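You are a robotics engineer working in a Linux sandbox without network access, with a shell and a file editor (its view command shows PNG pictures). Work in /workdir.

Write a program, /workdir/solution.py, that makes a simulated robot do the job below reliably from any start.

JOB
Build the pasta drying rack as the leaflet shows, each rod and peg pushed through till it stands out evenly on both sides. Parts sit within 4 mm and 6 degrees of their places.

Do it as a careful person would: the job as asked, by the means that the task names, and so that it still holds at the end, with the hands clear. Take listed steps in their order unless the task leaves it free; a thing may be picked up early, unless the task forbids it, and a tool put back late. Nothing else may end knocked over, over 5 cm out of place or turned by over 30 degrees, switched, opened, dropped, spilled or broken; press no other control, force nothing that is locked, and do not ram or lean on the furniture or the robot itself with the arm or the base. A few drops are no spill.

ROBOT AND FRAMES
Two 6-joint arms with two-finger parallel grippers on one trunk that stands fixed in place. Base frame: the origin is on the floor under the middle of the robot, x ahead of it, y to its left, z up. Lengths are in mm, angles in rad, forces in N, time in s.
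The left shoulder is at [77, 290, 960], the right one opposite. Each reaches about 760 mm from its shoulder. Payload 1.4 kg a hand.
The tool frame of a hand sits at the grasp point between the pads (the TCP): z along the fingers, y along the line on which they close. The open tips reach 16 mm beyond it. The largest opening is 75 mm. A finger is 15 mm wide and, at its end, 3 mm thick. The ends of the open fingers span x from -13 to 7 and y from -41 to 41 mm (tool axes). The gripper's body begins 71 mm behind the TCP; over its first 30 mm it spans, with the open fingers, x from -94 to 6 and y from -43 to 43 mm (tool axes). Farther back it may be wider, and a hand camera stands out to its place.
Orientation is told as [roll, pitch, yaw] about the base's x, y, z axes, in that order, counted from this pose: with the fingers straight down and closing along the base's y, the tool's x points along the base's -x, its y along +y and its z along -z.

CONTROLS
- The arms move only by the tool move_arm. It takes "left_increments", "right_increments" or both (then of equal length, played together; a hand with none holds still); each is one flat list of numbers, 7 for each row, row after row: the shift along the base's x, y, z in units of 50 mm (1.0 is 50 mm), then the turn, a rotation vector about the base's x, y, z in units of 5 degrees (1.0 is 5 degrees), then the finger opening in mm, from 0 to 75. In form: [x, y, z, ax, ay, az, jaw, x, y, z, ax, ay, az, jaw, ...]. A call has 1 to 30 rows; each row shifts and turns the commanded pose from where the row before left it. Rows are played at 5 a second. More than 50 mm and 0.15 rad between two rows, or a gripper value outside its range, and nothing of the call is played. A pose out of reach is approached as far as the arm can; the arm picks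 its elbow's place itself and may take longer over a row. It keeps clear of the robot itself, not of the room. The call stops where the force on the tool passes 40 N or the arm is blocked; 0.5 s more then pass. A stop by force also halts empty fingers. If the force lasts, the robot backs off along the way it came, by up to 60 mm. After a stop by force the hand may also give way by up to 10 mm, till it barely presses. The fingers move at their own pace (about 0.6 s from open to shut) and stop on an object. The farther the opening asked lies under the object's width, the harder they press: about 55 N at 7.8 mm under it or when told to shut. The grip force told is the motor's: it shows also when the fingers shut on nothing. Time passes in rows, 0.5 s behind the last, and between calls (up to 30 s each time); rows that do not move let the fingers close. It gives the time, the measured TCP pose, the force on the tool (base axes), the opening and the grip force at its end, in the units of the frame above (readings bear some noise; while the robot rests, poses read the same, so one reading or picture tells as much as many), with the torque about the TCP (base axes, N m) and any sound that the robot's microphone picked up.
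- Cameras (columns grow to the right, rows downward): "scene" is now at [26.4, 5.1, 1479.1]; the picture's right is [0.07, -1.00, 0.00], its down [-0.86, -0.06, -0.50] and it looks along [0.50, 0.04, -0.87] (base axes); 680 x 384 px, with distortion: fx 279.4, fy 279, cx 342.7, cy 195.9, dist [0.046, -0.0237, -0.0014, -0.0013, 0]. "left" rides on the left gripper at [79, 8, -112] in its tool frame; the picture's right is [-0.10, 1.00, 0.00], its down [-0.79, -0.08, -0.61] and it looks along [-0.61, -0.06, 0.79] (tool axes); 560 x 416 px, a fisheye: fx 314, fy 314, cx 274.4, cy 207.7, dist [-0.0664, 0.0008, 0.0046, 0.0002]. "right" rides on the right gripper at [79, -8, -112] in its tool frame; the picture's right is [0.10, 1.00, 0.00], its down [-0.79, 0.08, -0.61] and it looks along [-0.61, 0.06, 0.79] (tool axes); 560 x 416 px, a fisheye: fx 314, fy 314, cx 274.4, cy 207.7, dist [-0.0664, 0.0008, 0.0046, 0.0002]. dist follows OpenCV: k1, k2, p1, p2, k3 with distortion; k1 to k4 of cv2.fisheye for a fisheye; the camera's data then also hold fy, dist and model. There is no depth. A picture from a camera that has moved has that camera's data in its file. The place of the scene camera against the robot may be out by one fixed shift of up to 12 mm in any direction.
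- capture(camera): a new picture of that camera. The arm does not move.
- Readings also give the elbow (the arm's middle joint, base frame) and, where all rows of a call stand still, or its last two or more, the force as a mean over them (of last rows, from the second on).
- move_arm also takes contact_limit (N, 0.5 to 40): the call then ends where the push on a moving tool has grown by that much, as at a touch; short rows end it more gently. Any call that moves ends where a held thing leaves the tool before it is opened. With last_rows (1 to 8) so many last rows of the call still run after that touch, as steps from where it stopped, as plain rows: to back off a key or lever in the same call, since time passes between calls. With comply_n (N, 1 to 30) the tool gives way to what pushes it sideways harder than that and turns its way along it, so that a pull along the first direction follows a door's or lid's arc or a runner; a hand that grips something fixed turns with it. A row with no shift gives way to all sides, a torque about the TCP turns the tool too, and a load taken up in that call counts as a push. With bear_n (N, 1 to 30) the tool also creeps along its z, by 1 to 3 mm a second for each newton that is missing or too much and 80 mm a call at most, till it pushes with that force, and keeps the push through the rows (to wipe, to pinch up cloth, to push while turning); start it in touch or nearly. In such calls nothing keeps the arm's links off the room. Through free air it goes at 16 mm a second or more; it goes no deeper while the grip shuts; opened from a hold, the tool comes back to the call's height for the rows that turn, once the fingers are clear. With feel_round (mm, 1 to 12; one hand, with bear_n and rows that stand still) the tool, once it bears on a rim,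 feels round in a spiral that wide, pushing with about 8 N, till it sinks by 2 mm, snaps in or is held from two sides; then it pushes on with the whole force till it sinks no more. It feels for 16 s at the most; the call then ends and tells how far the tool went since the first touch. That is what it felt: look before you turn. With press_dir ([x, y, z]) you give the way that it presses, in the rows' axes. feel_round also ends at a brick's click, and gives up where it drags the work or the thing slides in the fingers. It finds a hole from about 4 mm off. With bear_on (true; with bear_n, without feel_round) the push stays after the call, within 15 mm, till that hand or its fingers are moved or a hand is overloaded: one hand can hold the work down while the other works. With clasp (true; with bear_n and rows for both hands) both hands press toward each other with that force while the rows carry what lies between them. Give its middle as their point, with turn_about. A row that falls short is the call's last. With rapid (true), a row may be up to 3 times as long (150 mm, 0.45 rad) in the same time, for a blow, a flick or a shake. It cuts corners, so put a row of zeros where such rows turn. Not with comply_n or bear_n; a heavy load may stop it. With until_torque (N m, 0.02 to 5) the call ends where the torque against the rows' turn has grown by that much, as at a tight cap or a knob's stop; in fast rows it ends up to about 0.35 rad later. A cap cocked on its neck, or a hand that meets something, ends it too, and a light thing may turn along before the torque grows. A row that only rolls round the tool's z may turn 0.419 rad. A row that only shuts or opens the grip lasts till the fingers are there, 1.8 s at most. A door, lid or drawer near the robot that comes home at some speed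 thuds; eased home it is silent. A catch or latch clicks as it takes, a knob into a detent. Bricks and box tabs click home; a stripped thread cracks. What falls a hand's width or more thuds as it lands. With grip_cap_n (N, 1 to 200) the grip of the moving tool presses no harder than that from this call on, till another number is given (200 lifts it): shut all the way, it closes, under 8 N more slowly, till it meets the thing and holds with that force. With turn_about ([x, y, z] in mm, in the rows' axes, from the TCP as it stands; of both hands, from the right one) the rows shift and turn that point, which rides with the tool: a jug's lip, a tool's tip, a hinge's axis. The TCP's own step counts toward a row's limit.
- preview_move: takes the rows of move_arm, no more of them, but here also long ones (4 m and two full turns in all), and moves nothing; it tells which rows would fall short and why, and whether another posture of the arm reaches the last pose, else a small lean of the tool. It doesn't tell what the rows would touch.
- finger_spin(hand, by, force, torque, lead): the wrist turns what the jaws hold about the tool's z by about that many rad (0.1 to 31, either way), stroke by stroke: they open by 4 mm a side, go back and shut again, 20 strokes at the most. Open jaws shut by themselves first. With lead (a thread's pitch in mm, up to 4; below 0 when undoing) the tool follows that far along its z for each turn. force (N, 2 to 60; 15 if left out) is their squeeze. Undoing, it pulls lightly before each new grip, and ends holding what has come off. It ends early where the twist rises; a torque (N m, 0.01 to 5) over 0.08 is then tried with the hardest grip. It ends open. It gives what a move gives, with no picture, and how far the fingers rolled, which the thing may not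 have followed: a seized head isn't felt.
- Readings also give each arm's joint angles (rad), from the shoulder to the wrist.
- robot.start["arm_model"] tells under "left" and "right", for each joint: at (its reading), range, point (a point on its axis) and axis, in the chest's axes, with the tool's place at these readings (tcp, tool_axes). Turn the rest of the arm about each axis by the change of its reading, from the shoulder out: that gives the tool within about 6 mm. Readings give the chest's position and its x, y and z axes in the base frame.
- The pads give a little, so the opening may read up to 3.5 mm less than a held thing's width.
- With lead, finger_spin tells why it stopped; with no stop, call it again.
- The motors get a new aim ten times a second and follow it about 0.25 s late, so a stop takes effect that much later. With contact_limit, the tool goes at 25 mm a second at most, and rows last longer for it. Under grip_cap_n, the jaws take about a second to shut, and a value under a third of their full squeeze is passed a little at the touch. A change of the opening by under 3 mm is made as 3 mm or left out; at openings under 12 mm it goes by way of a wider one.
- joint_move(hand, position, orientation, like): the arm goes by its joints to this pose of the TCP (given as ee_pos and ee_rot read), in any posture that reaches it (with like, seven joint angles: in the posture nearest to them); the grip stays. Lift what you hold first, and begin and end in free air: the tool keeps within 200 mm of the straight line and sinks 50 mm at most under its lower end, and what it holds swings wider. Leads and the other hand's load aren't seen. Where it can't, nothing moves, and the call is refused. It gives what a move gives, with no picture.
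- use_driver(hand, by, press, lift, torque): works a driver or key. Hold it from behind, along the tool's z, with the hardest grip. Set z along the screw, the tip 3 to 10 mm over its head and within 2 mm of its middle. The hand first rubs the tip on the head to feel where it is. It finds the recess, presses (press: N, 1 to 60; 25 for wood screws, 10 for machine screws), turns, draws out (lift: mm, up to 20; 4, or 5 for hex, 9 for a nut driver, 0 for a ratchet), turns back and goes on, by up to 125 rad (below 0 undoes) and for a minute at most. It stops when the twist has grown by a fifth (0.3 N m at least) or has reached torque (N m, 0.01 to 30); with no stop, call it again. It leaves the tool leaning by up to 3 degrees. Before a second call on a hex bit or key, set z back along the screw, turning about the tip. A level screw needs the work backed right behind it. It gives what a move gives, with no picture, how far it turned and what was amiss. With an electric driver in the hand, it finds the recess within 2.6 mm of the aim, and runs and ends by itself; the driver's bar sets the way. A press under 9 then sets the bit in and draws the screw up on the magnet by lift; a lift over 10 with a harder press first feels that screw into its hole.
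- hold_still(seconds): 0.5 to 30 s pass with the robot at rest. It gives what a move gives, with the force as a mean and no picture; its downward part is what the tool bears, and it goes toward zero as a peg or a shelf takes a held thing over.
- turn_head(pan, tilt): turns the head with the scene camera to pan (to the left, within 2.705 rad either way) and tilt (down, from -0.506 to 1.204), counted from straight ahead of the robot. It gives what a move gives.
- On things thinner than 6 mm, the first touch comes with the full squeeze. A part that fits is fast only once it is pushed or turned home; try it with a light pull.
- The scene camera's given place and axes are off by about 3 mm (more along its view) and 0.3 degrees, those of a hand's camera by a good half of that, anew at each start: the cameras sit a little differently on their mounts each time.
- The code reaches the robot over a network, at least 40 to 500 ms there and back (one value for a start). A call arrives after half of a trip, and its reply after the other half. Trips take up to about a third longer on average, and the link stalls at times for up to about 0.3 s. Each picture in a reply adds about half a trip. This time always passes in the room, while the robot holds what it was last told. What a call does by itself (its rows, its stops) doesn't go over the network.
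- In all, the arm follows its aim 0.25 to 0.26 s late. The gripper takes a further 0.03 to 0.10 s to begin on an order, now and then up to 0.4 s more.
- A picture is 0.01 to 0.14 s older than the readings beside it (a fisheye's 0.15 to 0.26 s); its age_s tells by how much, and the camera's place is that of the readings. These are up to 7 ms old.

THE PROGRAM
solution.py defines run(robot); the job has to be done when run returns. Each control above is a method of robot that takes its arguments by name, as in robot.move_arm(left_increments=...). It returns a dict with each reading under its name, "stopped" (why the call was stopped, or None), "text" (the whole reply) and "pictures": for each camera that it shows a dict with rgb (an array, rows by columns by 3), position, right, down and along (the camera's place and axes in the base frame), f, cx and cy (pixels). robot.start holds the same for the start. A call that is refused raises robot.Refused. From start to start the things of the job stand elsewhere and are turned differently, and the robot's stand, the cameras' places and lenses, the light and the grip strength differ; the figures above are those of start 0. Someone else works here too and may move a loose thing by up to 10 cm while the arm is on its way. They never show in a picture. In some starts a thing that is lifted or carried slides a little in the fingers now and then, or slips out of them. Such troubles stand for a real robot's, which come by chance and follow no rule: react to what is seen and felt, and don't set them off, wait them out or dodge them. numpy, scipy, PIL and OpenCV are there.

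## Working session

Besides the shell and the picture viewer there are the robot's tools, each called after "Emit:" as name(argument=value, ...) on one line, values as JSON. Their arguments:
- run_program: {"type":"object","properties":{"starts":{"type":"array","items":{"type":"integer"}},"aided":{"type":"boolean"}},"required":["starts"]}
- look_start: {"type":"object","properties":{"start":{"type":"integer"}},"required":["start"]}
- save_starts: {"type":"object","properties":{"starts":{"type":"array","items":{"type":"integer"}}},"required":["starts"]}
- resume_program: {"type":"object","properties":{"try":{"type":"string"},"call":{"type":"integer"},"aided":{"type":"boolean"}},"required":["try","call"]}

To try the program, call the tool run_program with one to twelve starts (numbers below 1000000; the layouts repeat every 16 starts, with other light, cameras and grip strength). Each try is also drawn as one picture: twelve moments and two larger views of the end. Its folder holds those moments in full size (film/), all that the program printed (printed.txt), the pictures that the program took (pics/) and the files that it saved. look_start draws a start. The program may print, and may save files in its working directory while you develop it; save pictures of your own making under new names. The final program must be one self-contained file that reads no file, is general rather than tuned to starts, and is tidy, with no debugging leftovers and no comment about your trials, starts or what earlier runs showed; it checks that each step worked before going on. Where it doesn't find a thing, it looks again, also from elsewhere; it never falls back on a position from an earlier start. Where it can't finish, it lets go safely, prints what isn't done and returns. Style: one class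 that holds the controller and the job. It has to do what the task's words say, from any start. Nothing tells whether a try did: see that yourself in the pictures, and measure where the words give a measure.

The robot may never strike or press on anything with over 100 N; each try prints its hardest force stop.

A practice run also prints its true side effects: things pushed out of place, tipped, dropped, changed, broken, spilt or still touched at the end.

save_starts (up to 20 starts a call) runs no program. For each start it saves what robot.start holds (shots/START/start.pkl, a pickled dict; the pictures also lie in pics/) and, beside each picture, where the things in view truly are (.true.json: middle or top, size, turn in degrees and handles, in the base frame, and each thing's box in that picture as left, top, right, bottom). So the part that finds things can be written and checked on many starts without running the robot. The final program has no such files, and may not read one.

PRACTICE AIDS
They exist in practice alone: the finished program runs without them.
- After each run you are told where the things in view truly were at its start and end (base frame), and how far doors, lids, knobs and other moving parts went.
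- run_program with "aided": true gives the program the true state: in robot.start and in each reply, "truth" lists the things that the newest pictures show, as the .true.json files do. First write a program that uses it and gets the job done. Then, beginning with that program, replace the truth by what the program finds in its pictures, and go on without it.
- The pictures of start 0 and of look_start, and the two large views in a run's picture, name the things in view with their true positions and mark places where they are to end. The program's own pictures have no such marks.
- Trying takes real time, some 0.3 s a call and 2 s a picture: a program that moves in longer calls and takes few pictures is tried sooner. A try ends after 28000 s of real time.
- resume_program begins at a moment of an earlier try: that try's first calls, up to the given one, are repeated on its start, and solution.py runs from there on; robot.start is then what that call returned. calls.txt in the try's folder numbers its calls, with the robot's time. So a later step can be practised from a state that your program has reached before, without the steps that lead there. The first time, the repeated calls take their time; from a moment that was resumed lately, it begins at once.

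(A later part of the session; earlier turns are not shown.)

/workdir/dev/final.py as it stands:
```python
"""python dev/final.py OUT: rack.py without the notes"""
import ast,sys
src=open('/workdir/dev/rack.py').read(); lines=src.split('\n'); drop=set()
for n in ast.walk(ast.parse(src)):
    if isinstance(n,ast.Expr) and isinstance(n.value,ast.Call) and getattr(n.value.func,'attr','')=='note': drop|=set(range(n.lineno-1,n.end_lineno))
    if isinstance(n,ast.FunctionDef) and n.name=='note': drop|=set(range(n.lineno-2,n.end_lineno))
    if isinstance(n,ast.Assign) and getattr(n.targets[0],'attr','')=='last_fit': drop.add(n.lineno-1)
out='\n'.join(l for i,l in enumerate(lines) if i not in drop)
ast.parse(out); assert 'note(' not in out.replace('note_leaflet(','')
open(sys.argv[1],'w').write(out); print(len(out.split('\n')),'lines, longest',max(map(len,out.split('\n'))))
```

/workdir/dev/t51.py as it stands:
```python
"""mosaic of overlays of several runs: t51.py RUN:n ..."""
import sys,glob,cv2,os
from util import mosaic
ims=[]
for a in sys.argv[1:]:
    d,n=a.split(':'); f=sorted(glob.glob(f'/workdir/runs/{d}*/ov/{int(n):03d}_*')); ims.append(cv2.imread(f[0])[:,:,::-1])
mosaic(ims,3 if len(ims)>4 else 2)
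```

```bash
cd /workdir/dev; export OMP_NUM_THREADS=1 OPENBLAS_NUM_THREADS=1; awk -F'[][]' '($2>=560 && $2<=606)' ../runs/050_start209/log.txt | cut -c1-150 | grep -v "see left bae.*xx" | head -50; echo; awk -F'[][]' '($2>=500 && $2<=530)' ../runs/050_start201/log.txt | cut -c1-150 | head -30;  python t51.py 050_start209:578 050_start209:586 050_start209:592 050_start209:607 2>&1 | tail -1; ls ../runs/050_start209/ov | sed -n '/^5[6-9]/p' | tr '\n' ' '
```

```text
[566] see left bem:0.93/636 up0:0.69/199 ro0:0.79/246 ro2:0.47/138 pe1:0.58/105
[566] sight ['rod 0', 'beam'] [] [1.49 1.85 1.08]
[569] slide rod 0 8.666666666666664 [157.01 174.78] [-4.78  0.  ] False
[569] see left up0:0.81/627 up1:0.80/355 pe1:0.51/104
[569] sight ['rod 0', 'beam'] [] [0.24 0.82 0.33]
[571] see left up0:0.84/625 up1:0.79/355 ro0:0.80/258 pe1:0.47/104
[572] tip rod 0 [ 1.26 -5.31  0.3 ] [-0.33 -0.08  0.11] [0.63 1.4  1.51]
[574] see left bem:0.78/356 up0:0.77/633 up1:0.79/352 pe1:0.42/104
[575] tip rod 0 [-0.23  1.8   1.58] [ 0.09  0.03 -0.08] [0.62 1.33 1.49]
[577] see left up0:0.84/612 up1:0.75/357 pe1:0.32/109
[578] tip rod 0 [-1.2  -5.55 -1.53] [ 1.07 -0.24 -0.87] [0.66 1.4  1.67]
[580] see left bem:0.76/310 up0:0.92/623 up1:0.67/357 pe1:0.36/121
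[581] tip rod 0 [ 1.12 -4.7  -7.09] [-0.78 -0.17 -0.96] [0.73 1.56 1.86]
[583] see left bem:0.73/303 up0:0.89/612 up1:0.66/357 ro0:0.59/278 pe1:0.36/121
[584] tip rod 0 [ 3.4  -3.91 -3.91] [-0.7  -0.07 -0.13] [0.79 1.61 1.9 ]
[586] see left up0:0.87/616 up1:0.65/355 pe1:0.51/126
[587] slide rod 0 25.999999999999993 [248.78 286.18] [-3.69  0.  ] False
[587] tip rod 0 [ 1.01 -4.17 11.68] [ 3.76 -0.33  0.1 ] [1.08 2.58 2.68]
[589] see left bae:0.97/508 bem:0.79/282 up0:0.95/618 up1:0.70/240 pe1:0.53/133
[590] slide rod 0 21.66666666666666 [250.37 273.53] [-3.71  0.  ] False
[590] tip rod 0 [ 2.84 -3.58 -1.53] [ 0.43 -0.13 -0.26] [1.01 2.61 2.57]
[592] see left bae:0.97/533 up0:0.95/591 up1:0.73/225 ro0:0.76/316 pe1:0.53/132
[593] tip rod 0 [-1.13 -3.7  11.2 ] [4.15 0.11 0.69] [1.29 3.31 3.34]
[595] see left bae:0.98/545 bem:0.79/235 up0:0.89/545 pe1:0.41/126
[596] tip rod 0 [ 0.27 -3.35  0.87] [ 1.28 -0.42  0.03] [1.16 3.34 3.07]
[598] see left bae:0.98/599 bem:0.78/233 up0:0.86/454 ro0:0.79/359 ro2:0.42/151 ro3:0.74/297 pe1:0.45/110
[599] slide rod 0 19.500000000000004 [254.52 272.05] [2.11 0.  ] False
[599] tip rod 0 [0.87 3.25 0.71] [ 4.63 -0.14  1.83] [1.23 1.99 3.15]
[601] see left bae:0.97/596 ro2:0.58/159 ro3:0.79/302 pe1:0.63/116
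[602] tip rod 0 [-3.22 -0.87  7.79] [5.54 0.99 3.11] [1.22 0.95 3.03]
[604] see left bae:0.99/599 up1:0.59/89 ro2:0.59/147 pe1:0.78/116
[605] tip rod 0 [-8.47  0.38  0.07] [1.06 1.01 0.18] [1.11 1.37 2.86]

[501] see left bem:0.92/968 ro2:0.67/145 ro4:0.60/159 pe1:0.62/93
[502] tip rod 0 [-1.56  0.61 -0.63] [0.11 0.25 0.03] [0.73 0.97 0.59]
[504] see left bem:0.96/963 ro0:0.75/155 ro2:0.70/145 ro4:0.67/155 pe1:0.55/93
[505] tip rod 0 [-1.06 -0.03  0.38] [0.14 0.29 0.16] [0.74 0.99 0.6 ]
[507] see left bem:0.96/962 up1:0.77/98 ro0:0.79/153 ro2:0.60/145 ro4:0.67/155 pe1:0.63/93
[508] tip rod 0 [ 0.22 12.42  0.52] [-0.22  0.06 -0.13] [0.76 1.2  0.67]
[511] slide rod 0 -49.83333333333333 [82.03 99.42] [-11.23   3.1 ] True
[511] see left bem:0.92/964 up1:0.77/96 ro2:0.58/145 ro4:0.55/155 pe1:0.59/92
[512] tip rod 0 [-0.1  -3.58  0.21] [-0.15  0.28 -0.05] [0.27 3.01 0.31]
[512] drive 103.18854090953892 0.0 153.57565624835706 [ 0.44 -0.03  0.64]
[514] see left bem:0.90/959 up1:0.76/92 ro2:0.54/145 ro4:0.59/155 pe1:0.63/92
[515] tip rod 0 [-0.01  7.37  0.08] [-0.29  0.27 -0.01] [0.26 2.98 0.3 ]
[517] slide rod 0 62.83333333333333 [ 83.17 137.76] [-12.21   0.  ] False
[517] see left bem:0.92/938 ro0:0.78/173 ro2:0.59/145 ro4:0.59/155 pe1:0.64/92
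[518] tip rod 0 [ 0.2  41.96 -0.16] [-0.02  0.39 -0.09] [0.27 1.33 0.37]
[518] drive 106.97564664332941 0.0 108.0361314888431 [ 0.4  -0.02  1.34]
[520] see left bem:0.93/910 up1:0.79/83 ro0:0.73/220 ro2:0.58/145 ro4:0.60/151 pe1:0.60/92
[521] tip rod 0 [ 0.27 70.06 -0.15] [-0.1   0.22  0.22] [0.3  0.94 0.38]
[521] drive 81.02709861663232 0.7423393918595792 79.94390539531237 [ 0.3  -0.03  1.39]
[523] see left bem:0.92/906 up1:0.75/73 ro0:0.75/208 ro2:0.54/145 ro4:0.60/151 pe1:0.60/92
[524] tip rod 0 [-0.18 93.55 -0.55] [-0.56  0.45  0.04] [0.3  1.09 0.36]
[524] drive 53.29593693020824 -0.015895863064382287 56.45013151584871 [ 1.02 -0.14  1.77]
[526] see left bem:0.92/906 up1:0.73/69 ro0:0.66/177 ro2:0.54/145 ro4:0.63/151 pe1:0.56/92
[527] see right up1:0.70/222
[527] tip rod 0 [ -0.18 123.22  -0.29] [-0.09  0.24  0.03] [0.42 1.19 0.51]
[527] drive 28.225065757924355 2.192040346883945 26.77641775395483 [ 1.03 -0.14  2.47]
[529] slide rod 0 19.500000000000004 [17.59 38.77] [-6.46  2.17] False
[529] see left bem:0.86/910 up1:0.63/69 ro0:0.53/146 ro2:0.66/145 ro3:0.72/196 ro4:0.58/151 pe1:0.51/92
[530] see right bem:0.59/658
563_right.jpg 566_left.jpg 569_left.jpg 571_left.jpg 572_right.jpg 574_left.jpg 575_right.jpg 577_left.jpg 578_right.jpg 580_left.jpg 581_right.jpg 583_left.jpg 584_right.jpg 586_left.jpg 587_right.jpg 589_left.jpg 590_right.jpg 592_left.jpg 593_right.jpg 595_left.jpg 596_right.jpg 598_left.jpg 599_right.jpg 
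```

```bash
cd /workdir/dev; export OMP_NUM_THREADS=1 OPENBLAS_NUM_THREADS=1; python t51.py 050_start209:569 050_start209:574 050_start209:577 050_start209:583 050_start209:586 050_start209:607
```

```text
(no output)
```

View /workdir/pics/m.png

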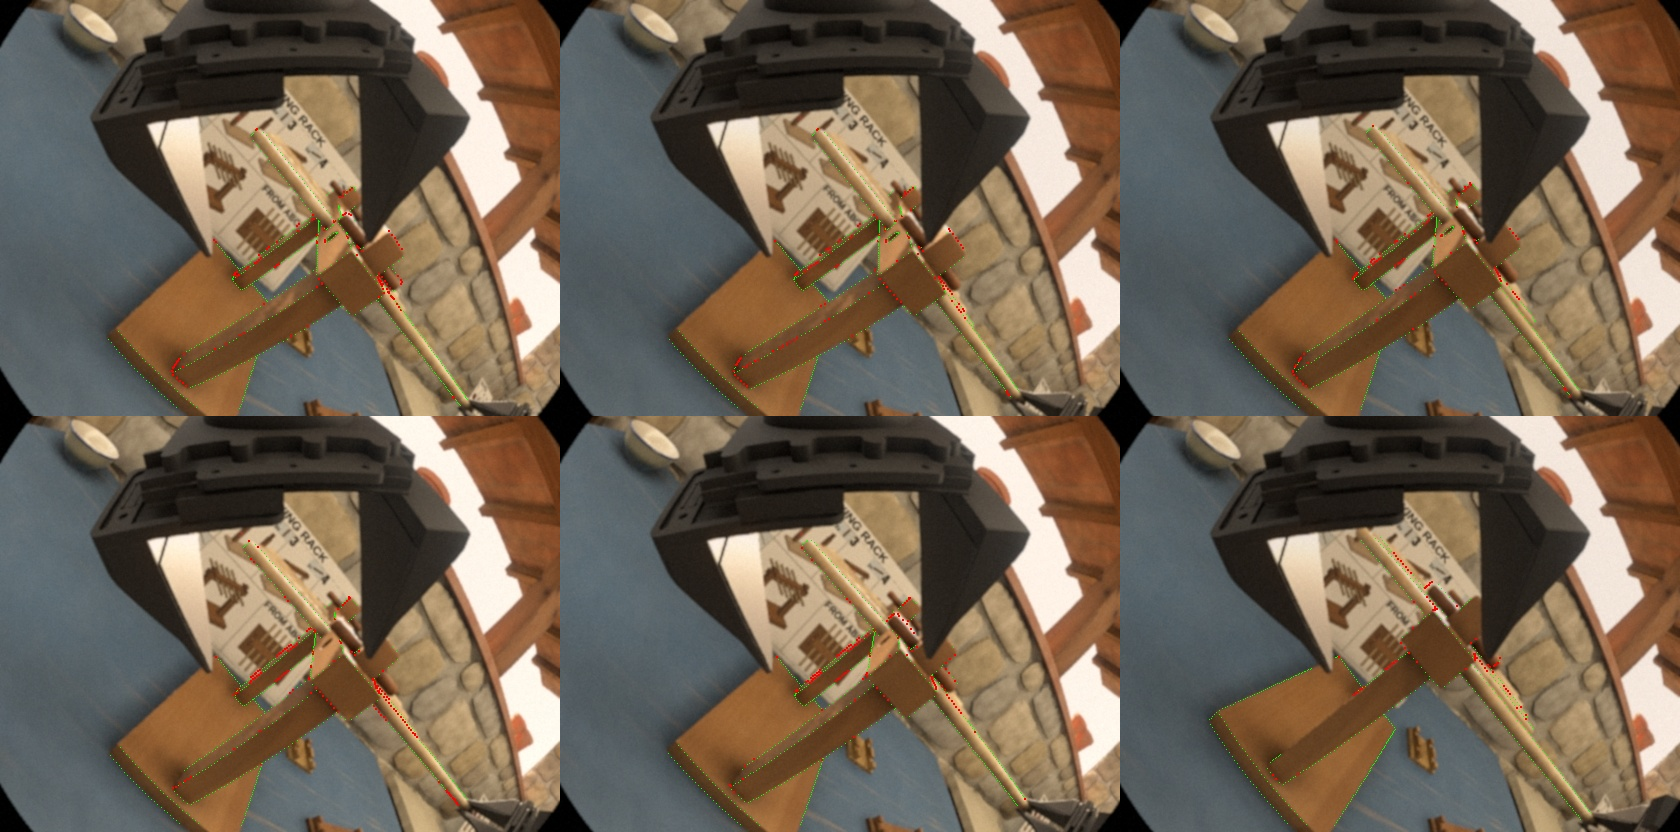

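```bash
cd /workdir; ls; wc -l src/*.py; ls dev | head -100
```

```text
dev
pics
runs
shots
solution.py
src
src_027
src_036
src_042
start0
   484 src/a_geometry.py
    79 src/b_head.py
   303 src/c_filter.py
   138 src/d_search.py
   150 src/d_seeing.py
   189 src/e_motion.py
   206 src/f_holding.py
   267 src/g_fitting.py
   137 src/h_job.py
  1953 total
__pycache__
build.py
calib.pkl
chk.py
ctl.py
e1.py
e2.py
e3.py
ed.py
final.py
final_042.py
harness.py
lib.py
measure.py
rack.py
rack036.py
refit.py
selfcol.pkl
show.py
sim.py
sol_dev.py
sol_res.py
sol_shift.py
t1.py
t10.py
t11.py
t12.py
t13.py
t14.py
t15.py
t16.py
t17.py
t18.py
t19.py
t2.py
t20.py
t21.py
t22.py
t23.py
t3.py
t30.py
t31.py
t32.py
t33.py
t34.py
t35.py
t36.py
t37.py
t38.py
t4.py
t40.py
t41.py
t42.py
t43.py
t44.py
t45.py
t46.py
t47.py
t48.py
t49.py
t5.py
t50.py
t51.py
t52.py
t53.py
t54.py
t55.py
t56.py
t57.py
t6.py
t7.py
t8.py
t9.py
util.py
```

```bash
cd /workdir; cat src/g_fitting.py
```

```text
    # ---------------------------------------------------------------- fitting

    def tool_for(self, hand, pose):
        """The hand's pose that gives what it holds a pose."""
        return pose @ inverse(self.load(hand)[1])

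    def hosts(self, slot):
        """What a slot's part goes into or onto: a part for each of its tips."""
        if slot.kind in ("upright", "rod"):
            return ["base" if slot.kind == "upright" else "beam"]
        uprights = [other.part for other in self.slots[:2] if other.x * slot.x >= 0]
        return uprights if slot.twin[1, 1] > 0 else uprights[::-1]

    def site(self, slot):
        """A slot's pose, from where its hosts are."""
        base, host = self.pose("base"), self.pose(self.hosts(slot)[0])
        if slot.kind == "beam":
            far, near = (carry(self.pose(other.part), TOP_Z * EZ) for other in self.slots[:2])
            along, across = unit(far - near), unit(np.cross(base[:3, 2], far - near))
            return frame((far + near) / 2, np.c_[along, across, np.cross(along, across)]) @ frame((BEAM_Z - UPRIGHT_Z - TOP_Z) * EZ)
        at = {"upright": (slot.x, 0, UPRIGHT_Z), "peg": (0, 0, PEG_HOLE_Z), "rod": (slot.x, 0, 0)}[slot.kind]
        return host @ nearest_twin("base", inverse(host) @ base) @ frame(at)

    def aim(self, slot, short):
        """The pose of a slot's part when it is short of home by so much."""
        return self.site(slot) @ slot.twin @ frame(-short * SEATS[slot.kind].way)

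    def misses(self, slot):
        """For each tip of a slot's part, how far it is beside its hole's axis and how far short of home."""
        seat, pose = SEATS[slot.kind], inverse(self.aim(slot, 0)) @ self.pose(slot.part)
        miss = carry(pose, seat.tips) - seat.tips
        self.note("tip", slot.part, *(miss + seat.deep * seat.way), turn_of(pose) / DEG,
                  *[self.doubt(slot.part, host, tip)[:3] for host, tip in zip(self.hosts(slot), seat.tips)])
        return np.linalg.norm(np.cross(miss, seat.way), axis=1), -miss @ seat.way

    def depth(self, slot):
        return SEATS[slot.kind].deep - self.misses(slot)[1].max()

    def in_hole(self, slot):
        """Whether a slot's part has gone in, at least by its tips."""
        slot.twin = nearest_twin(slot.kind, inverse(self.site(slot)) @ self.pose(slot.part))
        aside, short = self.misses(slot)
        return aside.max() < 4 + SHAPES[slot.kind].radius / 15 * (slot.kind == "rod") and np.abs(short).max() < SEATS[slot.kind].deep - 4

    def thread(self, slot):
        """Tells the filter that a part that has gone in runs through its holes, or its holes round the tenons."""
        seat = SEATS[slot.kind]
        for host, tip in zip(self.hosts(slot), seat.tips):
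            if slot.kind in ROUND:
                tip = min(-(inverse(self.aim(slot, 0)) @ self.pose(slot.part))[1, 3], tip[1] - 4) * EY
            hole = carry(inverse(self.pose(host)), self.site(slot)[:3, 3]) * (slot.kind != "beam")
            pose = self.relation(slot.part, host, tip)[0]
            on_axis = frame(np.where(seat.way, pose[:3, 3], hole), pose[:3, :3])
            self.assume(slot.part, host, on_axis, [None if share else 0.4 for share in seat.way] + [None] * 3, tip)

    def allow_sway(self, size):
        """Allows that a touch has shifted the base and has rocked what stands on it."""
        self.loosen("base", size * np.array([0.8, 0.8, 0.1, 0.15, 0.05, 0.2]))
        for name in self.parts():
            kind, parent = self.frames[name].kind, self.frames[name].parent
            if (kind, parent) == ("upright", "base"):
                self.loosen(name, size * np.array([0.1, 0.1, 0.2, 0.5, 0.4, 0.4]), about=FOOT_Z * EZ)
            elif (kind, parent) == ("beam", "base"):
                self.loosen(name, size * np.array([1, 0.1, 0.1, 0.7, 0.05, 0.5]), about=(FOOT_Z + UPRIGHT_Z - BEAM_Z) * EZ)
            elif (kind, parent) == ("upright", "beam"):
                self.loosen(name, size * np.array([0.05, 0.05, 0.02, 0.25, 0.25, 0.1]), about=(BEAM_Z - UPRIGHT_Z) * EZ)

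    def watch(self, hand, slot, size=1.0, inside=False):
        """Both hands' cameras follow up a move of a held part that may have touched the rack. Gives its misses."""
        self.check_hold(hand)
        self.allow_slip(hand, size / 4)
        self.allow_sway(size)
        if inside:
            self.thread(slot)
        lost = [self.see(camera, [slot.part, *self.hosts(slot)]) for camera in (OTHER[hand], hand)]
        if set(lost[0]) & set(lost[1]):
            raise Lost(lost[0])
        if lost[0] and self.see(OTHER[hand], lost[0]):
            self.take_up_watch(hand, slot)
        return self.misses(slot)

    def take_up_watch(self, hand, slot):
        """The free hand finds a place, out of the other's way, from which it sees the held part and its hosts."""
        seat, body = SEATS[slot.kind], self.body(hand, self.arms[hand].gap, self.load(hand))
        tools = np.array([self.tool_for(hand, self.aim(slot, short)) for short in (seat.deep + 10, seat.deep / 2, -10)])
        keep_off = np.vstack([self.arm_points(hand, joints, body, 15) for joints in self.joints_for(hand, tools)[0]])
        for host, tip in zip(self.hosts(slot), seat.tips):
            self.sight(OTHER[hand], [slot.part, host], tip, keep_off)

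    def courses(self, slot, stop=0.0):
        """For each symmetry of a slot's part, poses on its way in till it is short of home by a stop."""
        seat = SEATS[slot.kind]
        steps = [frame(-short * seat.way) for short in (seat.deep + 30, seat.deep / 2 + 15, stop)]
        return self.site(slot) @ symmetries(slot.kind)[:, None] @ steps

    def stop(self, slot):
        """How far short of home a slot's part has to be let go for a new grip, as the fingers would meet the rack:
        a peg that is held at its middle, a rod that has slid between the pads."""
        hand = self.holder(slot.part)
        place = carry(self.present_grip(hand).pose, 12 * EZ)[1] if hand else -np.inf
        if slot.kind == "peg":
            return 0.0 if hand and place < -20 else PEG_REGRIP
        return place + 50 if slot.kind == "rod" and place > -41 else 0.0

    def fitting_holds(self, hand, slot):
        return self.rate_grips(hand, slot.part, self.grip_options(slot.kind, True), self.courses(slot), MARGIN[slot.kind])

    def pick(self, slot):
        """Lifts a slot's part with a hold that takes it to its place, or else that leaves room for the other hand to."""
        name, pose, courses = slot.part, self.pose(slot.part), self.courses(slot, self.stop(slot))
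        self.rests = {}
        if slot.kind in ROUND and 17 < self.frames[name].pose[2, 3] < 25:
            level = turn(EZ * np.arctan2(-pose[0, 1], pose[1, 1]))
            self.rests[slot.kind + " rest"] = frame((*pose[:2, 3], self.pose("table")[2, 3] + 3), level)
        holds = self.holds_on(name, False, shifted(pose, 50 * EZ))
        plans = [(fitting.rating, hold) for hold in holds
                 for fitting in self.rate_grips(hold.hand, name, [hold.grip], courses, MARGIN[slot.kind])]
        if all(rating < 0 for rating, _ in plans):
            takers = {hand: self.fitting_holds(OTHER[hand], slot) for hand in HANDS}
            for hold in holds[:40]:
                found = self.find_hand_over(name, hold.hand, hold.grip, takers[hold.hand], 3.0)
                plans.append((found[0].rating - 15 if found else -50, hold))
        hand = self.take(name, max(plans, key=lambda plan: plan[0] + plan[1].rating)[1])
        self.line(hand, shifted(self.pose(hand), 60 * EZ), 10, 0.8)
        self.check_hold(hand)

    def bring(self, slot):
        """Gets a slot's part into a hand that can take it to its place. Gives that hand."""
        name = slot.part
        if not self.holder(name):
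            self.pick(slot)
        for attempt in range(4):
            giver = self.holder(name)
            given, taker = self.present_grip(giver), OTHER[giver]
            for hold in self.rate_grips(giver, name, [given], self.courses(slot, self.stop(slot)), MARGIN[slot.kind] - 5):
                slot.twin = hold.twin
                return giver
            anyhow = [Hold(0, taker, grip, None) for grip in self.random.permutation(self.grip_options(slot.kind, True))]
            found = self.find_hand_over(name, giver, given, self.fitting_holds(taker, slot))
            found = found or self.find_hand_over(name, giver, given, anyhow)
            if not found or attempt == 3:
                break
            self.hand_over(name, *found)
        raise Trouble(f"no hand can take the {name} to its place")

    def present(self, slot):
        """Brings a slot's part before its hole. Gives the hand that holds it."""
        seat, hand = SEATS[slot.kind], self.bring(slot)
        self.travel(hand, self.tool_for(hand, self.aim(slot, seat.deep + 28)))
        self.check_hold(hand)
        self.allow_slip(hand, 1.0)
        if self.see(hand, [slot.part]):
            self.allow_slip(hand, 5.0)
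        self.take_up_watch(hand, slot)
        return hand

    def enter(self, hand, slot):
        """Sets the tips of a held part into their holes: strokes to the rim till one ends in line, then a push.
        A push that fails rocks the rack, so the next stroke aims where the rack stood before."""
        seat, pushes, rocked = SEATS[slot.kind], 0, False
        aim = self.aim(slot, seat.deep + 4)
        for attempt in range(18):
            if self.stroke(hand, self.tool_for(hand, aim), aim[:3, :3] @ seat.way, learn=0.5 if attempt else 1):
                raise Trouble(f"the {slot.part} ran into something")
            aside, short = self.watch(hand, slot, 1.0 if rocked else 0.15)
            if rocked and pushes % 3 == 0:
                self.take_up_watch(hand, slot)
                aside, short = self.misses(slot)
            if short.max() < seat.deep - 6 and aside.max() < 3:
                return
            aim = self.aim(slot, seat.deep - 1.5)
            rocked = aside.max() < 1.1 + 0.05 * attempt and short.min() < seat.deep + 1.2 + 0.3 * attempt
            if rocked:
                wiggle, pushes = WIGGLE * (pushes > 0), pushes + 1
                self.line(hand, self.tool_for(hand, self.aim(slot, seat.deep - 12 - 2 * wiggle)), 4 - 2 * wiggle, wiggle=wiggle)
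                depth = seat.deep - self.watch(hand, slot)[1]
                if depth.min() > 4:
                    return
                host, tip = self.hosts(slot)[depth.argmin()], seat.tips[depth.argmin()]
                on_rim = self.relation(slot.part, host, tip + (0.3 - depth.min()) * seat.way)[0]
                self.assume(slot.part, host, on_rim, [0.4 if share else None for share in seat.way] + [None] * 3, tip)
        raise Trouble(f"the {slot.part} does not go into its hole")

    def drive(self, hand, slot):
        """Pushes a held part on along its hole, till it is as far as the grip allows or sticks for the third time.
        Rods and pegs bind unless the grip is light and the pads stay in line with the hole.
        A push rocks the rack away, which wedges a rod whose rear end is low, so the hand rides a little high."""
        seat, round_part, axes = SEATS[slot.kind], slot.kind in ROUND, self.load(hand)[1][:3, :3]
        short, ahead, aside, stuck, slack = self.misses(slot)[1].mean(), 0.0, np.zeros(3), 0, 1.4

        def tool(depth):
            load, aim = self.load(hand)[1], shifted(self.aim(slot, depth), RIDE_HIGH * (slot.kind == "rod") * EZ)
            return aim @ inverse(swivelled(load, axes) if round_part else load)

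        for _ in range(12):
            goal = self.stop(slot) if round_part else -4.0
            near = (4.0 if goal else slack) if round_part else 5.5
            if abs(short - goal) < near or 0 < short < goal or stuck == 3:
                return
            if round_part:
                self.set_jaw(hand, 0, LIGHT_GRIP)
            if np.linalg.norm(turn_of(inverse(tool(short)) @ self.pose(hand))) > 2 * DEG:
                self.line(hand, tool(short), 3)
            target = short + (goal - short) / np.ceil(abs(short - goal) / seat.step)
            self.line(hand, shifted(tool(target - ahead), aside), 2 if stuck else 5, wiggle=WIGGLE if stuck else 0)
            before, short = short, self.watch(hand, slot, inside=True)[1].mean()
            if slot.kind == "rod":
                aside = np.clip(aside + 0.6 * (tool(short) - self.pose(hand))[:3, 3], -3.5, 3.5)
            self.note("drive", target, ahead, short, aside)
            if short - target + ahead > (9 if before - short < 0.4 * (before - target) else 14) and short > goal + near:
                self.line(hand, tool(min(short + 6, seat.deep - 8)), 5)
                short, ahead, stuck = self.watch(hand, slot, inside=True)[1].mean(), 0.0, stuck + 1
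            elif (short - goal) * (before - goal) < 0:
                ahead, slack = -0.6 * ahead, 2.1
            else:
                ahead = np.clip(ahead + 0.7 * (short - target), -6, 8)

    def inspect(self, slot):
        """Looks how far a part that no hand holds has gone in: from where the hands are, then from other places."""
        seat, name, hosts, ends, seen = SEATS[slot.kind], slot.part, self.hosts(slot), 0.0, False
        hands = sorted(HANDS, key=lambda hand: np.linalg.norm(self.pose(hand)[:3, 3] - self.pose(name)[:3, 3]))
        self.allow_move(name, 1.5)
        self.thread(slot)
        for attempt, hand in enumerate(hands[::-1] + hands * 2):
            lost = self.look(hand, [name, hosts[0]]) if attempt > 1 else self.see(hand, [name, *hosts])
            self.note("inspect", name, lost, np.round(self.fits[name], 2))
            seen |= name not in lost and self.fits[name].length > 50
            ends += self.fits[name].ends
            if lost or ends < 0:
                self.allow_move(name, 2)
                ends = 0.0
            sure = max(self.doubt(name, host, tip)[:3] @ np.abs(seat.way) for host, tip in zip(hosts, seat.tips)) < 0.7
            if attempt and not lost and sure and (slot.kind not in ROUND or ends > 8):
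                return
        raise Trouble(f"cannot see how far the {name} has gone in") if seen else Lost([name])

    def fill(self, slot, slack):
        """Fits a slot's part, from whatever state it is in, till it is seen to be home within some slack (mm)."""
        for attempt in range(6):
            hand = self.holder(slot.part)
            if not hand and self.in_hole(slot):
                self.inspect(slot)
                if self.in_hole(slot) and np.abs(self.misses(slot)[1]).max() < min(slack + 0.4 * attempt, 3.3):
                    return
            if not self.in_hole(slot):
                hand = self.present(slot)
                self.enter(hand, slot)
            else:
                hand = hand or self.take(slot.part, self.holds_on(slot.part, True, self.aim(slot, 0))[0])
                self.in_hole(slot)
                self.thread(slot)
                self.see(hand, [slot.part])
                self.take_up_watch(hand, slot)
            self.drive(hand, slot)
            if self.depth(slot) < FIRM_DEPTH:
                raise Trouble(f"the {slot.part} sticks at the rim")
            self.let_go(hand, slot)
        raise Trouble(f"the {slot.part} does not get home")

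    def let_go(self, hand, slot):
        """Leaves a part in its hole. A peg that is in by its tip alone sags."""
        short, entry = self.misses(slot)[1].max(), self.frames[slot.part]
        self.release(hand, self.hosts(slot)[0] if slot.kind in ROUND else "base")
        if slot.kind == "peg" and short > 28:
            rim, up = (short - 11) * EY, self.pose(slot.part)[2, :3]
            entry.pose = entry.pose @ frame(rim, turn(np.cross(EY, up) * PEG_SAG)) @ frame(-rim)
```

```bash
cd /workdir/dev; export OMP_NUM_THREADS=1 OPENBLAS_NUM_THREADS=1; python build.py; python final.py /workdir/solution.py; cp /workdir/solution.py final_050.py; cp -r ../src ../src_050; wc -l /workdir/solution.py; cat ../src/d_seeing.py
```

```text
1938 lines, longest 137
1937 /workdir/solution.py

    def see(self, camera, wanted=(), fresh=True, may_slide=True):
        """Takes a picture into the filter. Gives those of the wanted parts that are in view and not where they should be."""
        if fresh:
            self.picture = self.robot.capture(camera=camera)["pictures"][camera]
        eye, before = self.pose(camera + " camera")[:3, 3], self.cov.copy()
        names = [name for name in self.parts() if name in wanted or self.frames[name].kind not in ROUND
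                 or np.linalg.norm(self.pose(name)[:3, 3] - eye) < 330]
        self.fits = self.fit_best(camera, names, wanted)
        for name in wanted:
            kind = self.frames[name].kind
            free = kind == "rod" or kind == "peg" and not self.holder(name)
            if may_slide and free and self.fits[name].ends < -3 and self.slide(camera, name):
                self.cov = before
                self.loosen(name, (0, 4, 0, 0, 0, 0))
                return self.see(camera, wanted, fresh=False, may_slide=False)
        self.note("see", camera, self.picture, self.fits)
        return [name for name in wanted if name in self.not_found(self.fits)]

    def not_found(self, fits):
        return [name for name, fit in fits.items() if fit.length > 50 and fit.share < FOUND_SHARE[self.frames[name].kind]]

    def fit_best(self, camera, names, wanted):
        """Fits the last picture; while that fails, allows more and more that the wanted parts and the hands have moved.
        Parts that are still not found are left out of the fit."""
        start, before, best = self.snapshot(), self.cov.copy(), None
        for attempt in range(4):
            self.restore(start, before)
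            for name in sorted(set(best.lost) & {"base", *wanted}) if best else ():
                self.allow_move(name, 3 if attempt == 3 else 1)
            for hand in HANDS if attempt >= 2 else ():
                self.loosen(hand, (2.5, 2.5, 2.5, 0.6, 0.6, 0.6), about=(0, 0, -100))
            prior = self.cov.copy()
            step, fits = self.fit_picture(camera, self.picture, names)
            score = sum(fit.share * fit.length for fit in fits.values()) / (1 + sum(fit.length for fit in fits.values()))
            if best is None or score > best.score + 0.02 * attempt:
                best = SimpleNamespace(score=score, fits=fits, lost=self.not_found(fits), prior=prior, step=step, cov=self.cov)
            if best.score > 0.75 and not set(best.lost) & set(wanted):
                break
        found = [name for name in names if name not in best.lost]
        if not best.lost:
            self.apply(start, best.step)
            self.cov = best.cov
        else:
            self.restore(start, best.prior if found else before)
            best.fits.update(self.fit_picture(camera, self.picture, found, best.step)[1] if found else {})
        return best.fits

    def slide(self, camera, name):
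        """Slides a rod or peg along itself, if its outline fits the last picture clearly better so. Gives whether it did."""
        entry, distances = self.frames[name], self.edge_distances(self.picture["rgb"].astype(np.float32))
        start, gains = entry.pose, []
        shifts = np.linspace(-0.5, 0.5, 61) * ROUND[entry.kind][1]
        for shift in shifts:
            entry.pose = start @ frame(shift * EY)
            edges = self.expected_edges(camera, self.picture, [name])
            found = edges.length * (1 - 2 * self.mismatch(distances, edges.pixels.reshape(1, -1), edges.normal, 3.5)[0])
            gains.append((found.sum(), found @ edges.end))
        (outline, ends), middle = np.transpose(gains), len(shifts) // 2
        best = np.argmax(outline + 2 * ends)
        better = ends[best] > 3 and outline[best] > max(outline[middle] + 15, 0) and abs(shifts[best]) > 3
        self.note("slide", name, shifts[best], outline[[middle, best]], ends[[middle, best]], better)
        entry.pose = start @ frame(shifts[best] * better * EY)
        return better

    def expect(self, camera, name):
        """Makes sure that a part is where it should be, and the base too if much of that should be in view."""
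        if self.see(camera, [name]):
            raise Lost([name])
        base = self.fits.get("base")
        if base and base.length > 250 and base.share < 0.25:
            raise Lost(["base"])

    def allow_move(self, name, size):
        """Allows that a part has moved a little, in the ways that are open to it."""
        entry = self.frames[name]
        if entry.parent in HANDS:
            self.allow_slip(entry.parent, size)
        elif entry.parent == "table":
            up = np.abs(entry.pose[2, :3]) if entry.kind not in ROUND else np.full(3, 0.5) * (1, 0, 1)
            self.loosen(name, 2 * size * np.r_[1.05 - up, 0.02 + up])
        else:
            self.allow_sway(size)
            sag = {"peg": 2.0, "rod": 0.7}.get(entry.kind, 0.4)
            hole = inverse(entry.pose)[1, 3] * EY * (entry.kind in ROUND)
            self.loosen(name, size * np.r_[0.3 + 2 * np.abs(SEATS[entry.kind].way), sag, 0.4, sag], about=hole)

    def restore(self, snapshot, cov):
        self.apply(snapshot, np.zeros(len(cov)))
        self.cov = cov.copy()

    def view_doubt(self, hand, joints, pair, focus):
        """The covariance of one part's pose against another's, at a point, from a picture at these joint readings."""
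        arm, spread = self.arms[hand], np.zeros((6, 6))
        arm.joints, actual = joints, arm.joints
        edges = self.expected_edges(hand, self.robot.start["pictures"][hand], pair)
        arm.joints = actual
        for index, name in enumerate(pair):
            own, lever = edges.owner == index, adjoint(inverse(self.pose(name)) @ frame(focus)) / TURN_LEVER
            slope = np.einsum("ni,nij->nj", edges.normal[own], edges.slope[own][..., self.frames[name].span]) @ lever
            slope = np.c_[slope, ~edges.crease[own] / 10]
            weight = np.minimum(edges.length[own] / 6, 1) * np.where(edges.crease[own], 0.5, 1.5)
            spread += np.linalg.inv(slope.T @ (weight[:, None] * slope) + np.eye(7) / 16)[:6, :6]
        return spread

    def rate_views(self, hand, pair, point, keep_off, distances):
        """Free joint readings from which a hand's camera adds to what is known of a point of one part against another,
        the best first. A held part may swivel between the pads at any time, which its own hand's camera hardly sees."""
        arm, count, pose, cov = self.arms[hand], 5000, self.pose(pair[0]), self.cov.copy()
        focus = carry(pose, point)
        if self.holder(pair[0]):
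            self.allow_slip(self.holder(pair[0]), 0.3)
        slope = TURN_LEVER[:, None] * adjoint(frame(axes=pose[:3, :3])) @ self.relation(*pair, point)[1]
        known, self.cov = np.linalg.inv(slope @ self.cov @ slope.T + np.eye(6) / 10), cov
        toward = np.arctan2(*(focus - arm_root(hand))[1::-1])
        angles = self.random.uniform((-1.5, 0, -1.8), (1.5, 1.8, 1.8), (count, 3)) + (toward, 0, 0)
        rays = np.c_[self.random.uniform((-0.5, -0.5), (0.5, -0.05), (count, 2)), np.ones(count)]
        spots = carry(self.frames[hand + " camera"].pose, unit(rays) * self.random.uniform(*distances, (count, 1)))
        poses = np.array([frame(focus, tool_axes(*angle)) @ frame(-spot) for angle, spot in zip(angles, spots)])
        joints, room = self.joints_for(hand, poses)
        body, obstacles, views = self.body(hand, 75), np.r_[self.obstacles(arm=OTHER[hand]), keep_off], []
        heights = (poses[:, 2, :3] @ body.points.T).min(1) + poses[:, 2, 3] - TABLE_Z
        for candidate in joints[(room > 12) & (heights > 60)]:
            if len(views) < 60 and self.clearance(hand, candidate, body, obstacles) > 25:
                spread = self.view_doubt(hand, candidate, pair, focus)
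                doubt = np.trace(np.linalg.inv(known + np.linalg.inv(spread))) + 0.03 * np.trace(spread[:3, :3])
                views.append((doubt * (1 + np.linalg.norm((candidate - arm.joints) * JOINT_LEVER) / 2000), candidate))
        return [candidate for _, candidate in sorted(views, key=lambda view: view[0])]

    def look(self, hand, pair, point=(0, 0, 0), keep_off=np.zeros((0, 4))):
        """A free hand looks at a point of one part against another from the best place that it can get to, near or far,
        or else from its parking place. Gives the parts not found."""
        views = (view for distances in ((170, 330), (330, 480))
                 for view in self.rate_views(hand, pair, point, keep_off, distances)[:12])
        legs = next(filter(None, (self.route(hand, view, 15.0, 0.2) for view in views)), None)
        self.travel(hand, self.pose_for(hand, legs[-1]) if legs else parking_pose(hand), legs)
        self.set_jaw(hand, 75)
        return self.see(hand, pair)

    def sight(self, hand, pair, point, keep_off):
        """A free hand looks from place after place till a point of one part is known against another well enough."""
        enough, failures = 0.5 + 0.5 * EY * (self.frames[pair[0]].kind in ROUND), 0
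        for _ in range(3):
            lost = self.look(hand, pair, point, keep_off)
            self.note("sight", pair, lost, self.doubt(*pair, point)[:3])
            failures += bool(lost)
            if not lost and (self.doubt(*pair, point)[:3] < enough).all():
                break
        if lost and failures > 1:
            raise Lost(lost)
```

```bash
cd /workdir; cat src/b_head.py src/h_job.py
```

```text
# The filter's idea of the arms.
JOINT_OFFSET = np.array([0.01, 0.01, 0.012, 0.06, 0.04, 0.06])
JOINT_PLAY = np.array([0.0005, 0.0007, 0.0007, 0.0015, 0.0015, 0.0015])
TOOL_WANDER = np.array([0.9, 0.9, 0.9, 0.2, 0.2, 0.2])
FRICTION_LAG = np.array([4, 14, 9, 9, 9, 8]) / 1000  # how far a moving joint trails its aim
RUN_UP = np.array([8, 18, 18, 18, 10, 10]) / 1000  # the way after which a joint stops repeatably
PLAY = {"upright": 20, "beam": 20, "rod": 16, "peg": 12}  # how much wider than a part the fingers open
MARGIN = {"upright": 6, "beam": 6, "rod": 6, "peg": 2.5}  # the least room for the fingers at a part's place
SPOT_SCORE = {"base": (0.6,), "beam": (0.68, 0.62), "upright": (0.62, 0.62), "rod": (0.48, 0.48), "peg": (0.45, 0.72)}
FOUND_SHARE = {"base": 0.55, "beam": 0.55, "upright": 0.55, "rod": 0.55, "peg": 0.45}  # of the expected edges
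TURN_LEVER = np.array([1, 1, 1, 40.0, 40, 40])  # weighs turns against shifts
PEG_REGRIP = 32.0  # how far short of home a peg that is held at its middle has to be let go
PEG_SAG = 5 * DEG
FIRM_DEPTH = 9.0  # from this far in, a part stays in its hole by itself
FIRST_SLACK = {"upright": 2.3, "beam": 1.6, "rod": 1.8, "peg": 1.5}  # how near home a part has to be seen
LAST_SLACK = {**FIRST_SLACK, "rod": 2.8, "peg": 2.8}
MOST_TROUBLES = 8  # with one step
LIGHT_GRIP = 8  # N
RIDE_HIGH = 1.1  # how far over a hole's axis the hand guides a rod
WIGGLE = 1.3  # frees a part that sticks
SHORT = "a row fell short"


class Trouble(Exception):
    """A step did not work."""


class Lost(Trouble):
    """Parts are not where the filter has them."""

    def __init__(self, names, sign="cannot be seen"):
        super().__init__(f"the {' and the '.join(names)} {sign} in the expected place")
        self.names = names


class RackBuilder:
    """The controller and the job."""

    def __init__(self, robot):
        self.robot, self.reading = robot, robot.start
        self.faults = (Trouble, robot.Refused, ValueError, IndexError)  # the last two: a computation that fails
        self.random = np.random.default_rng(0)
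        self.frames, self.arms, self.cov = {}, {}, np.zeros((0, 0))
        self.rests, self.leaflet, self.picture, self.fits = {}, np.zeros((0, 3)), None, {}
        self.slots = [SimpleNamespace(kind=kind, x=x, part=None, twin=np.eye(4), done=False, troubles=0)
                      for kind, x in STEPS]
        self.add_frame("table", None, frame((0, 0, TABLE_Z)), (0, 0, 3, 0, 0, 0))
        for hand in HANDS:
            self.add_arm(hand)

    def add_arm(self, hand):
        """Takes an arm into the filter. Its readings are least off with the fingers down, ahead of the shoulder."""
        tool, gap = self.read_tool(hand), self.reading[hand + "_finger_gap"]
        usual = frame(arm_root(hand) + (330, 0, -100), FINGERS_DOWN)
        arm = self.arms[hand] = SimpleNamespace(
            span=self.add_states(6), errors=np.zeros(6), joints=arm_joints(hand, usual)[0],
            command=tool, drag=np.zeros(6), gap=gap, jaw=float(np.clip(gap, 0, 75)), squeeze=200, holds=None, width=0,
            trail=[])
        self.cov[arm.span, arm.span] = np.diag(JOINT_OFFSET ** 2)
        self.add_frame(hand + " root", None, np.eye(4), np.zeros(6))
        self.loosen(hand + " root", (30, 30, 30, 0.4, 0.9, 0.4), about=arm_root(hand))
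        self.add_frame(hand, hand + " root", np.eye(4), np.zeros(6))
        self.assume(hand, "table", inverse(self.pose("table")) @ usual, (4, 4, 4, None, None, None))
        self.loosen(hand, TOOL_WANDER)
        arm.joints = arm_joints(hand, tool)[0]
        mount = inverse(tool) @ camera_pose(self.reading["pictures"][hand])
        self.add_frame(hand + " camera", hand, mount, (1.5, 1.5, 1.5, 0.2, 0.2, 0.2))

    def read_tool(self, hand):
        axes = Rotation.from_euler("xyz", self.reading[hand + "_ee_rot"]).as_matrix() @ FINGERS_DOWN
        return frame(self.reading[hand + "_ee_pos"], axes)

    def take_reading(self, reply):
        self.reading = reply
        for hand in HANDS:
            self.follow_arm(hand, arm_joints(hand, self.read_tool(hand))[0])
            self.arms[hand].gap = reply[hand + "_finger_gap"]


    # ---------------------------------------------------------------- the job

    def choose(self, slot):
        """Gives a slot a loose part of its kind: the nearest one, after a trouble the next."""
        if slot.part and self.frames[slot.part].parent != "table":
            return
        if "base" in self.missing() or not self.loose(slot.kind):
            self.survey()
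        loose = self.loose(slot.kind)
        if "base" in self.missing() or not loose:
            raise Trouble("cannot find: " + ", ".join(self.missing()))
        slot.part = loose[slot.troubles % len(loose)]

    def loose(self, kind):
        names = [name for name in self.parts() if (self.frames[name].kind, self.frames[name].parent) == (kind, "table")]
        return sorted(names, key=lambda name: self.pose(name)[0, 3])

    def settle(self, slot):
        """Tells the filter how an upright or the beam sits once it is home. The uprights then sway with the beam."""
        if slot.kind == "upright":
            foot = inverse(self.pose("base")) @ self.aim(slot, 0) @ frame(FOOT_Z * EZ)
            self.assume(slot.part, "base", foot, (0.3, 0.3, 0.2, 1, 1, 1), FOOT_Z * EZ)
        elif slot.kind == "beam":
            seat = frame(BEAM_Z * EZ) @ nearest_twin("beam", self.frames["beam"].pose)
            self.assume("beam", "base", seat, (2, 3, 0.3, 1, 0.15, 1.5))
            for other in self.slots[:2]:
                self.attach(other.part, "beam")

    def free_hands(self, slot):
        """Gets the hands out of whatever they were doing: a part that is well in its hole stays there."""
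        for hand, arm in self.arms.items():
            fitting = arm.holds and arm.holds == slot.part and "base" in self.parts()
            depth = self.depth(slot) if fitting and self.near_hole(slot) else -99
            if depth >= FIRM_DEPTH and self.in_hole(slot):
                self.let_go(hand, slot)
            elif arm.holds and arm.gap < arm.width - 5:
                self.forget(arm.holds)
                arm.holds = None
            elif depth > -15:
                self.set_jaw(hand, 0)
                self.line(hand, shifted(self.pose(hand), -30 * self.pose(slot.part)[:3, :3] @ SEATS[slot.kind].way), 6)
            elif not arm.holds and self.clearance(hand, arm.joints, self.body(hand, arm.gap), self.obstacles()) < 15:
                self.withdraw(hand, max(arm.jaw, arm.gap + 14))

    def near_hole(self, slot):
        self.in_hole(slot)
        return self.misses(slot)[0].max() < 20

    def find_again(self, name):
        """Looks from several places for a part that is held or fitted. Gives whether it is still about there."""
        hands = [hand for hand in HANDS if not self.arms[hand].holds]
        for size, hand in zip((2, 4, 6, 8), hands * 4):
            self.allow_move(name, size)
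            lost = self.look(hand, [name, "base"])
            if name not in lost and self.fits[name].length > 50:
                return True
            if "base" in lost and size == 4 and not self.holder(name):
                self.forget("base")
                self.survey()
        return False

    def recover(self, slot, trouble):
        """After a trouble, finds out where the parts have got to."""
        self.free_hands(slot)
        for name in trouble.names if isinstance(trouble, Lost) else ():
            entry = self.frames[name]
            if entry.kind and entry.parent == "table":
                for other in self.loose(entry.kind):
                    self.forget(other)
            elif entry.kind and "base" in self.parts() and not self.find_again(name):
                if self.holder(name):
                    self.lay_down(self.holder(name))
                self.forget(name)
        for hand, arm in self.arms.items():
            if arm.holds and (slot.troubles % 3 == 0 or slot is not self.next_slot()):
                self.lay_down(hand)
        if self.missing():
            self.survey()
        self.park(*[hand for hand, arm in self.arms.items() if not arm.holds])

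    def next_slot(self):
        return next((slot for slot in self.slots if not slot.done), None)

    def work_off(self, slack):
        """Fills the open slots in their order."""
        slot = trouble = None
        while self.next_slot():
            try:
                if trouble:
                    self.recover(slot, trouble)
                slot, trouble = self.next_slot(), None
                self.choose(slot)
                self.fill(slot, slack[slot.kind])
                self.settle(slot)
                slot.done = True
                self.note("done", slot.part)
            except self.faults as error:
                print(f"Trouble: {error}.")
                slot.troubles, trouble = slot.troubles + 1, error
                if slot.troubles > MOST_TROUBLES:
                    raise

    def leave(self):
        """Lets go safely and takes the hands clear."""
        if self.next_slot():
            self.free_hands(self.next_slot())
        for hand, arm in self.arms.items():
            if arm.holds:
                self.lay_down(hand)
        self.park(*HANDS)

    def build(self):
        """Builds the rack, then checks every peg and rod once more."""
        try:
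            self.take_reading(self.robot.turn_head(pan=0.0, tilt=1.0))
            picture = self.robot.capture(camera="scene")["pictures"]["scene"]
            self.add_frame("scene camera", None, camera_pose(picture), (7, 7, 8, 0.35, 0.35, 0.35))
            self.work_off(FIRST_SLACK)
            for slot in self.slots:
                slot.done = slot.kind not in ROUND
            self.work_off(LAST_SLACK)
        except self.faults:
            print("Giving up.")
        try:
            self.leave()
        except self.faults as error:
            print(f"Not done: the hands are not clear, as {error}.")
        undone = [f"the {slot.kind} at {slot.x:.0f} mm along the base" for slot in self.slots if not slot.done]
        print("Not done, or not confirmed: " + ", ".join(undone) + "." if undone else "The rack is built.")

    def note(self, *what):
        pass


def run(robot):
    RackBuilder(robot).build()
```

```bash
cd /workdir/runs; ls | tail -15; d=$(ls -d 050*209*); ls $d; grep -n "DONE\|Trouble" $d/log.txt | head -40
```

```text
045_start114
045_start115
045_start123
050_start200
050_start201
050_start202
050_start203
050_start204
050_start205
050_start206
050_start207
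050_start208
050_start209
050_start210
050_start211
calls.txt
ck
film
film.png
log.txt
ov
pics
printed.txt
solution.py
46:[115] DONE upright 1 t=251 real=277
69:[169] DONE upright 0 t=374 real=395
106:[225] DONE beam t=489 real=578
147:[293] DONE peg 0 t=652 real=809
184:[356] DONE peg 1 t=800 real=970
209:[401] DONE rod 1 t=901 real=1076
244:[449] DONE rod 4 t=1002 real=1186
282:[500] DONE rod 2 t=1104 real=1294
319:[548] DONE rod 3 t=1206 real=1403
379:Trouble: the rod 0 ran into something.
468:[725] DONE rod 0 t=1574 real=1778
476:[729] DONE peg 0 t=1584 real=1784
483:[731] DONE peg 1 t=1584 real=1787
490:[735] DONE rod 1 t=1591 real=1792
495:[737] DONE rod 4 t=1591 real=1795
501:[739] DONE rod 2 t=1591 real=1797
508:[741] DONE rod 3 t=1591 real=1800
515:[743] DONE rod 0 t=1591 real=1803
```

```bash
cd /workdir/dev; cat sol_dev.py; cat sol_res.py; cat t51.py
```

```text
import sys; sys.path.insert(0,'/workdir/dev')
from harness import *
def run(robot):
    def go():
        c=Dev(Bot(robot)); c.quiet=True; c.build()
    full(go)
import sys; sys.path.insert(0,'/workdir/dev')
from harness import *
RUN,CK='044_start104','done8'
def run(robot):
    def go():
        c=Dev.resume(robot,f'/workdir/runs/{RUN}/ck/{CK}.pkl'); c.quiet=True
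        c.work_off(FIRST_SLACK)
    full(go)
"""mosaic of overlays of several runs: t51.py RUN:n ..."""
import sys,glob,cv2,os
from util import mosaic
ims=[]
for a in sys.argv[1:]:
    d,n=a.split(':'); f=sorted(glob.glob(f'/workdir/runs/{d}*/ov/{int(n):03d}_*')); ims.append(cv2.imread(f[0])[:,:,::-1])
mosaic(ims,3 if len(ims)>4 else 2)
```

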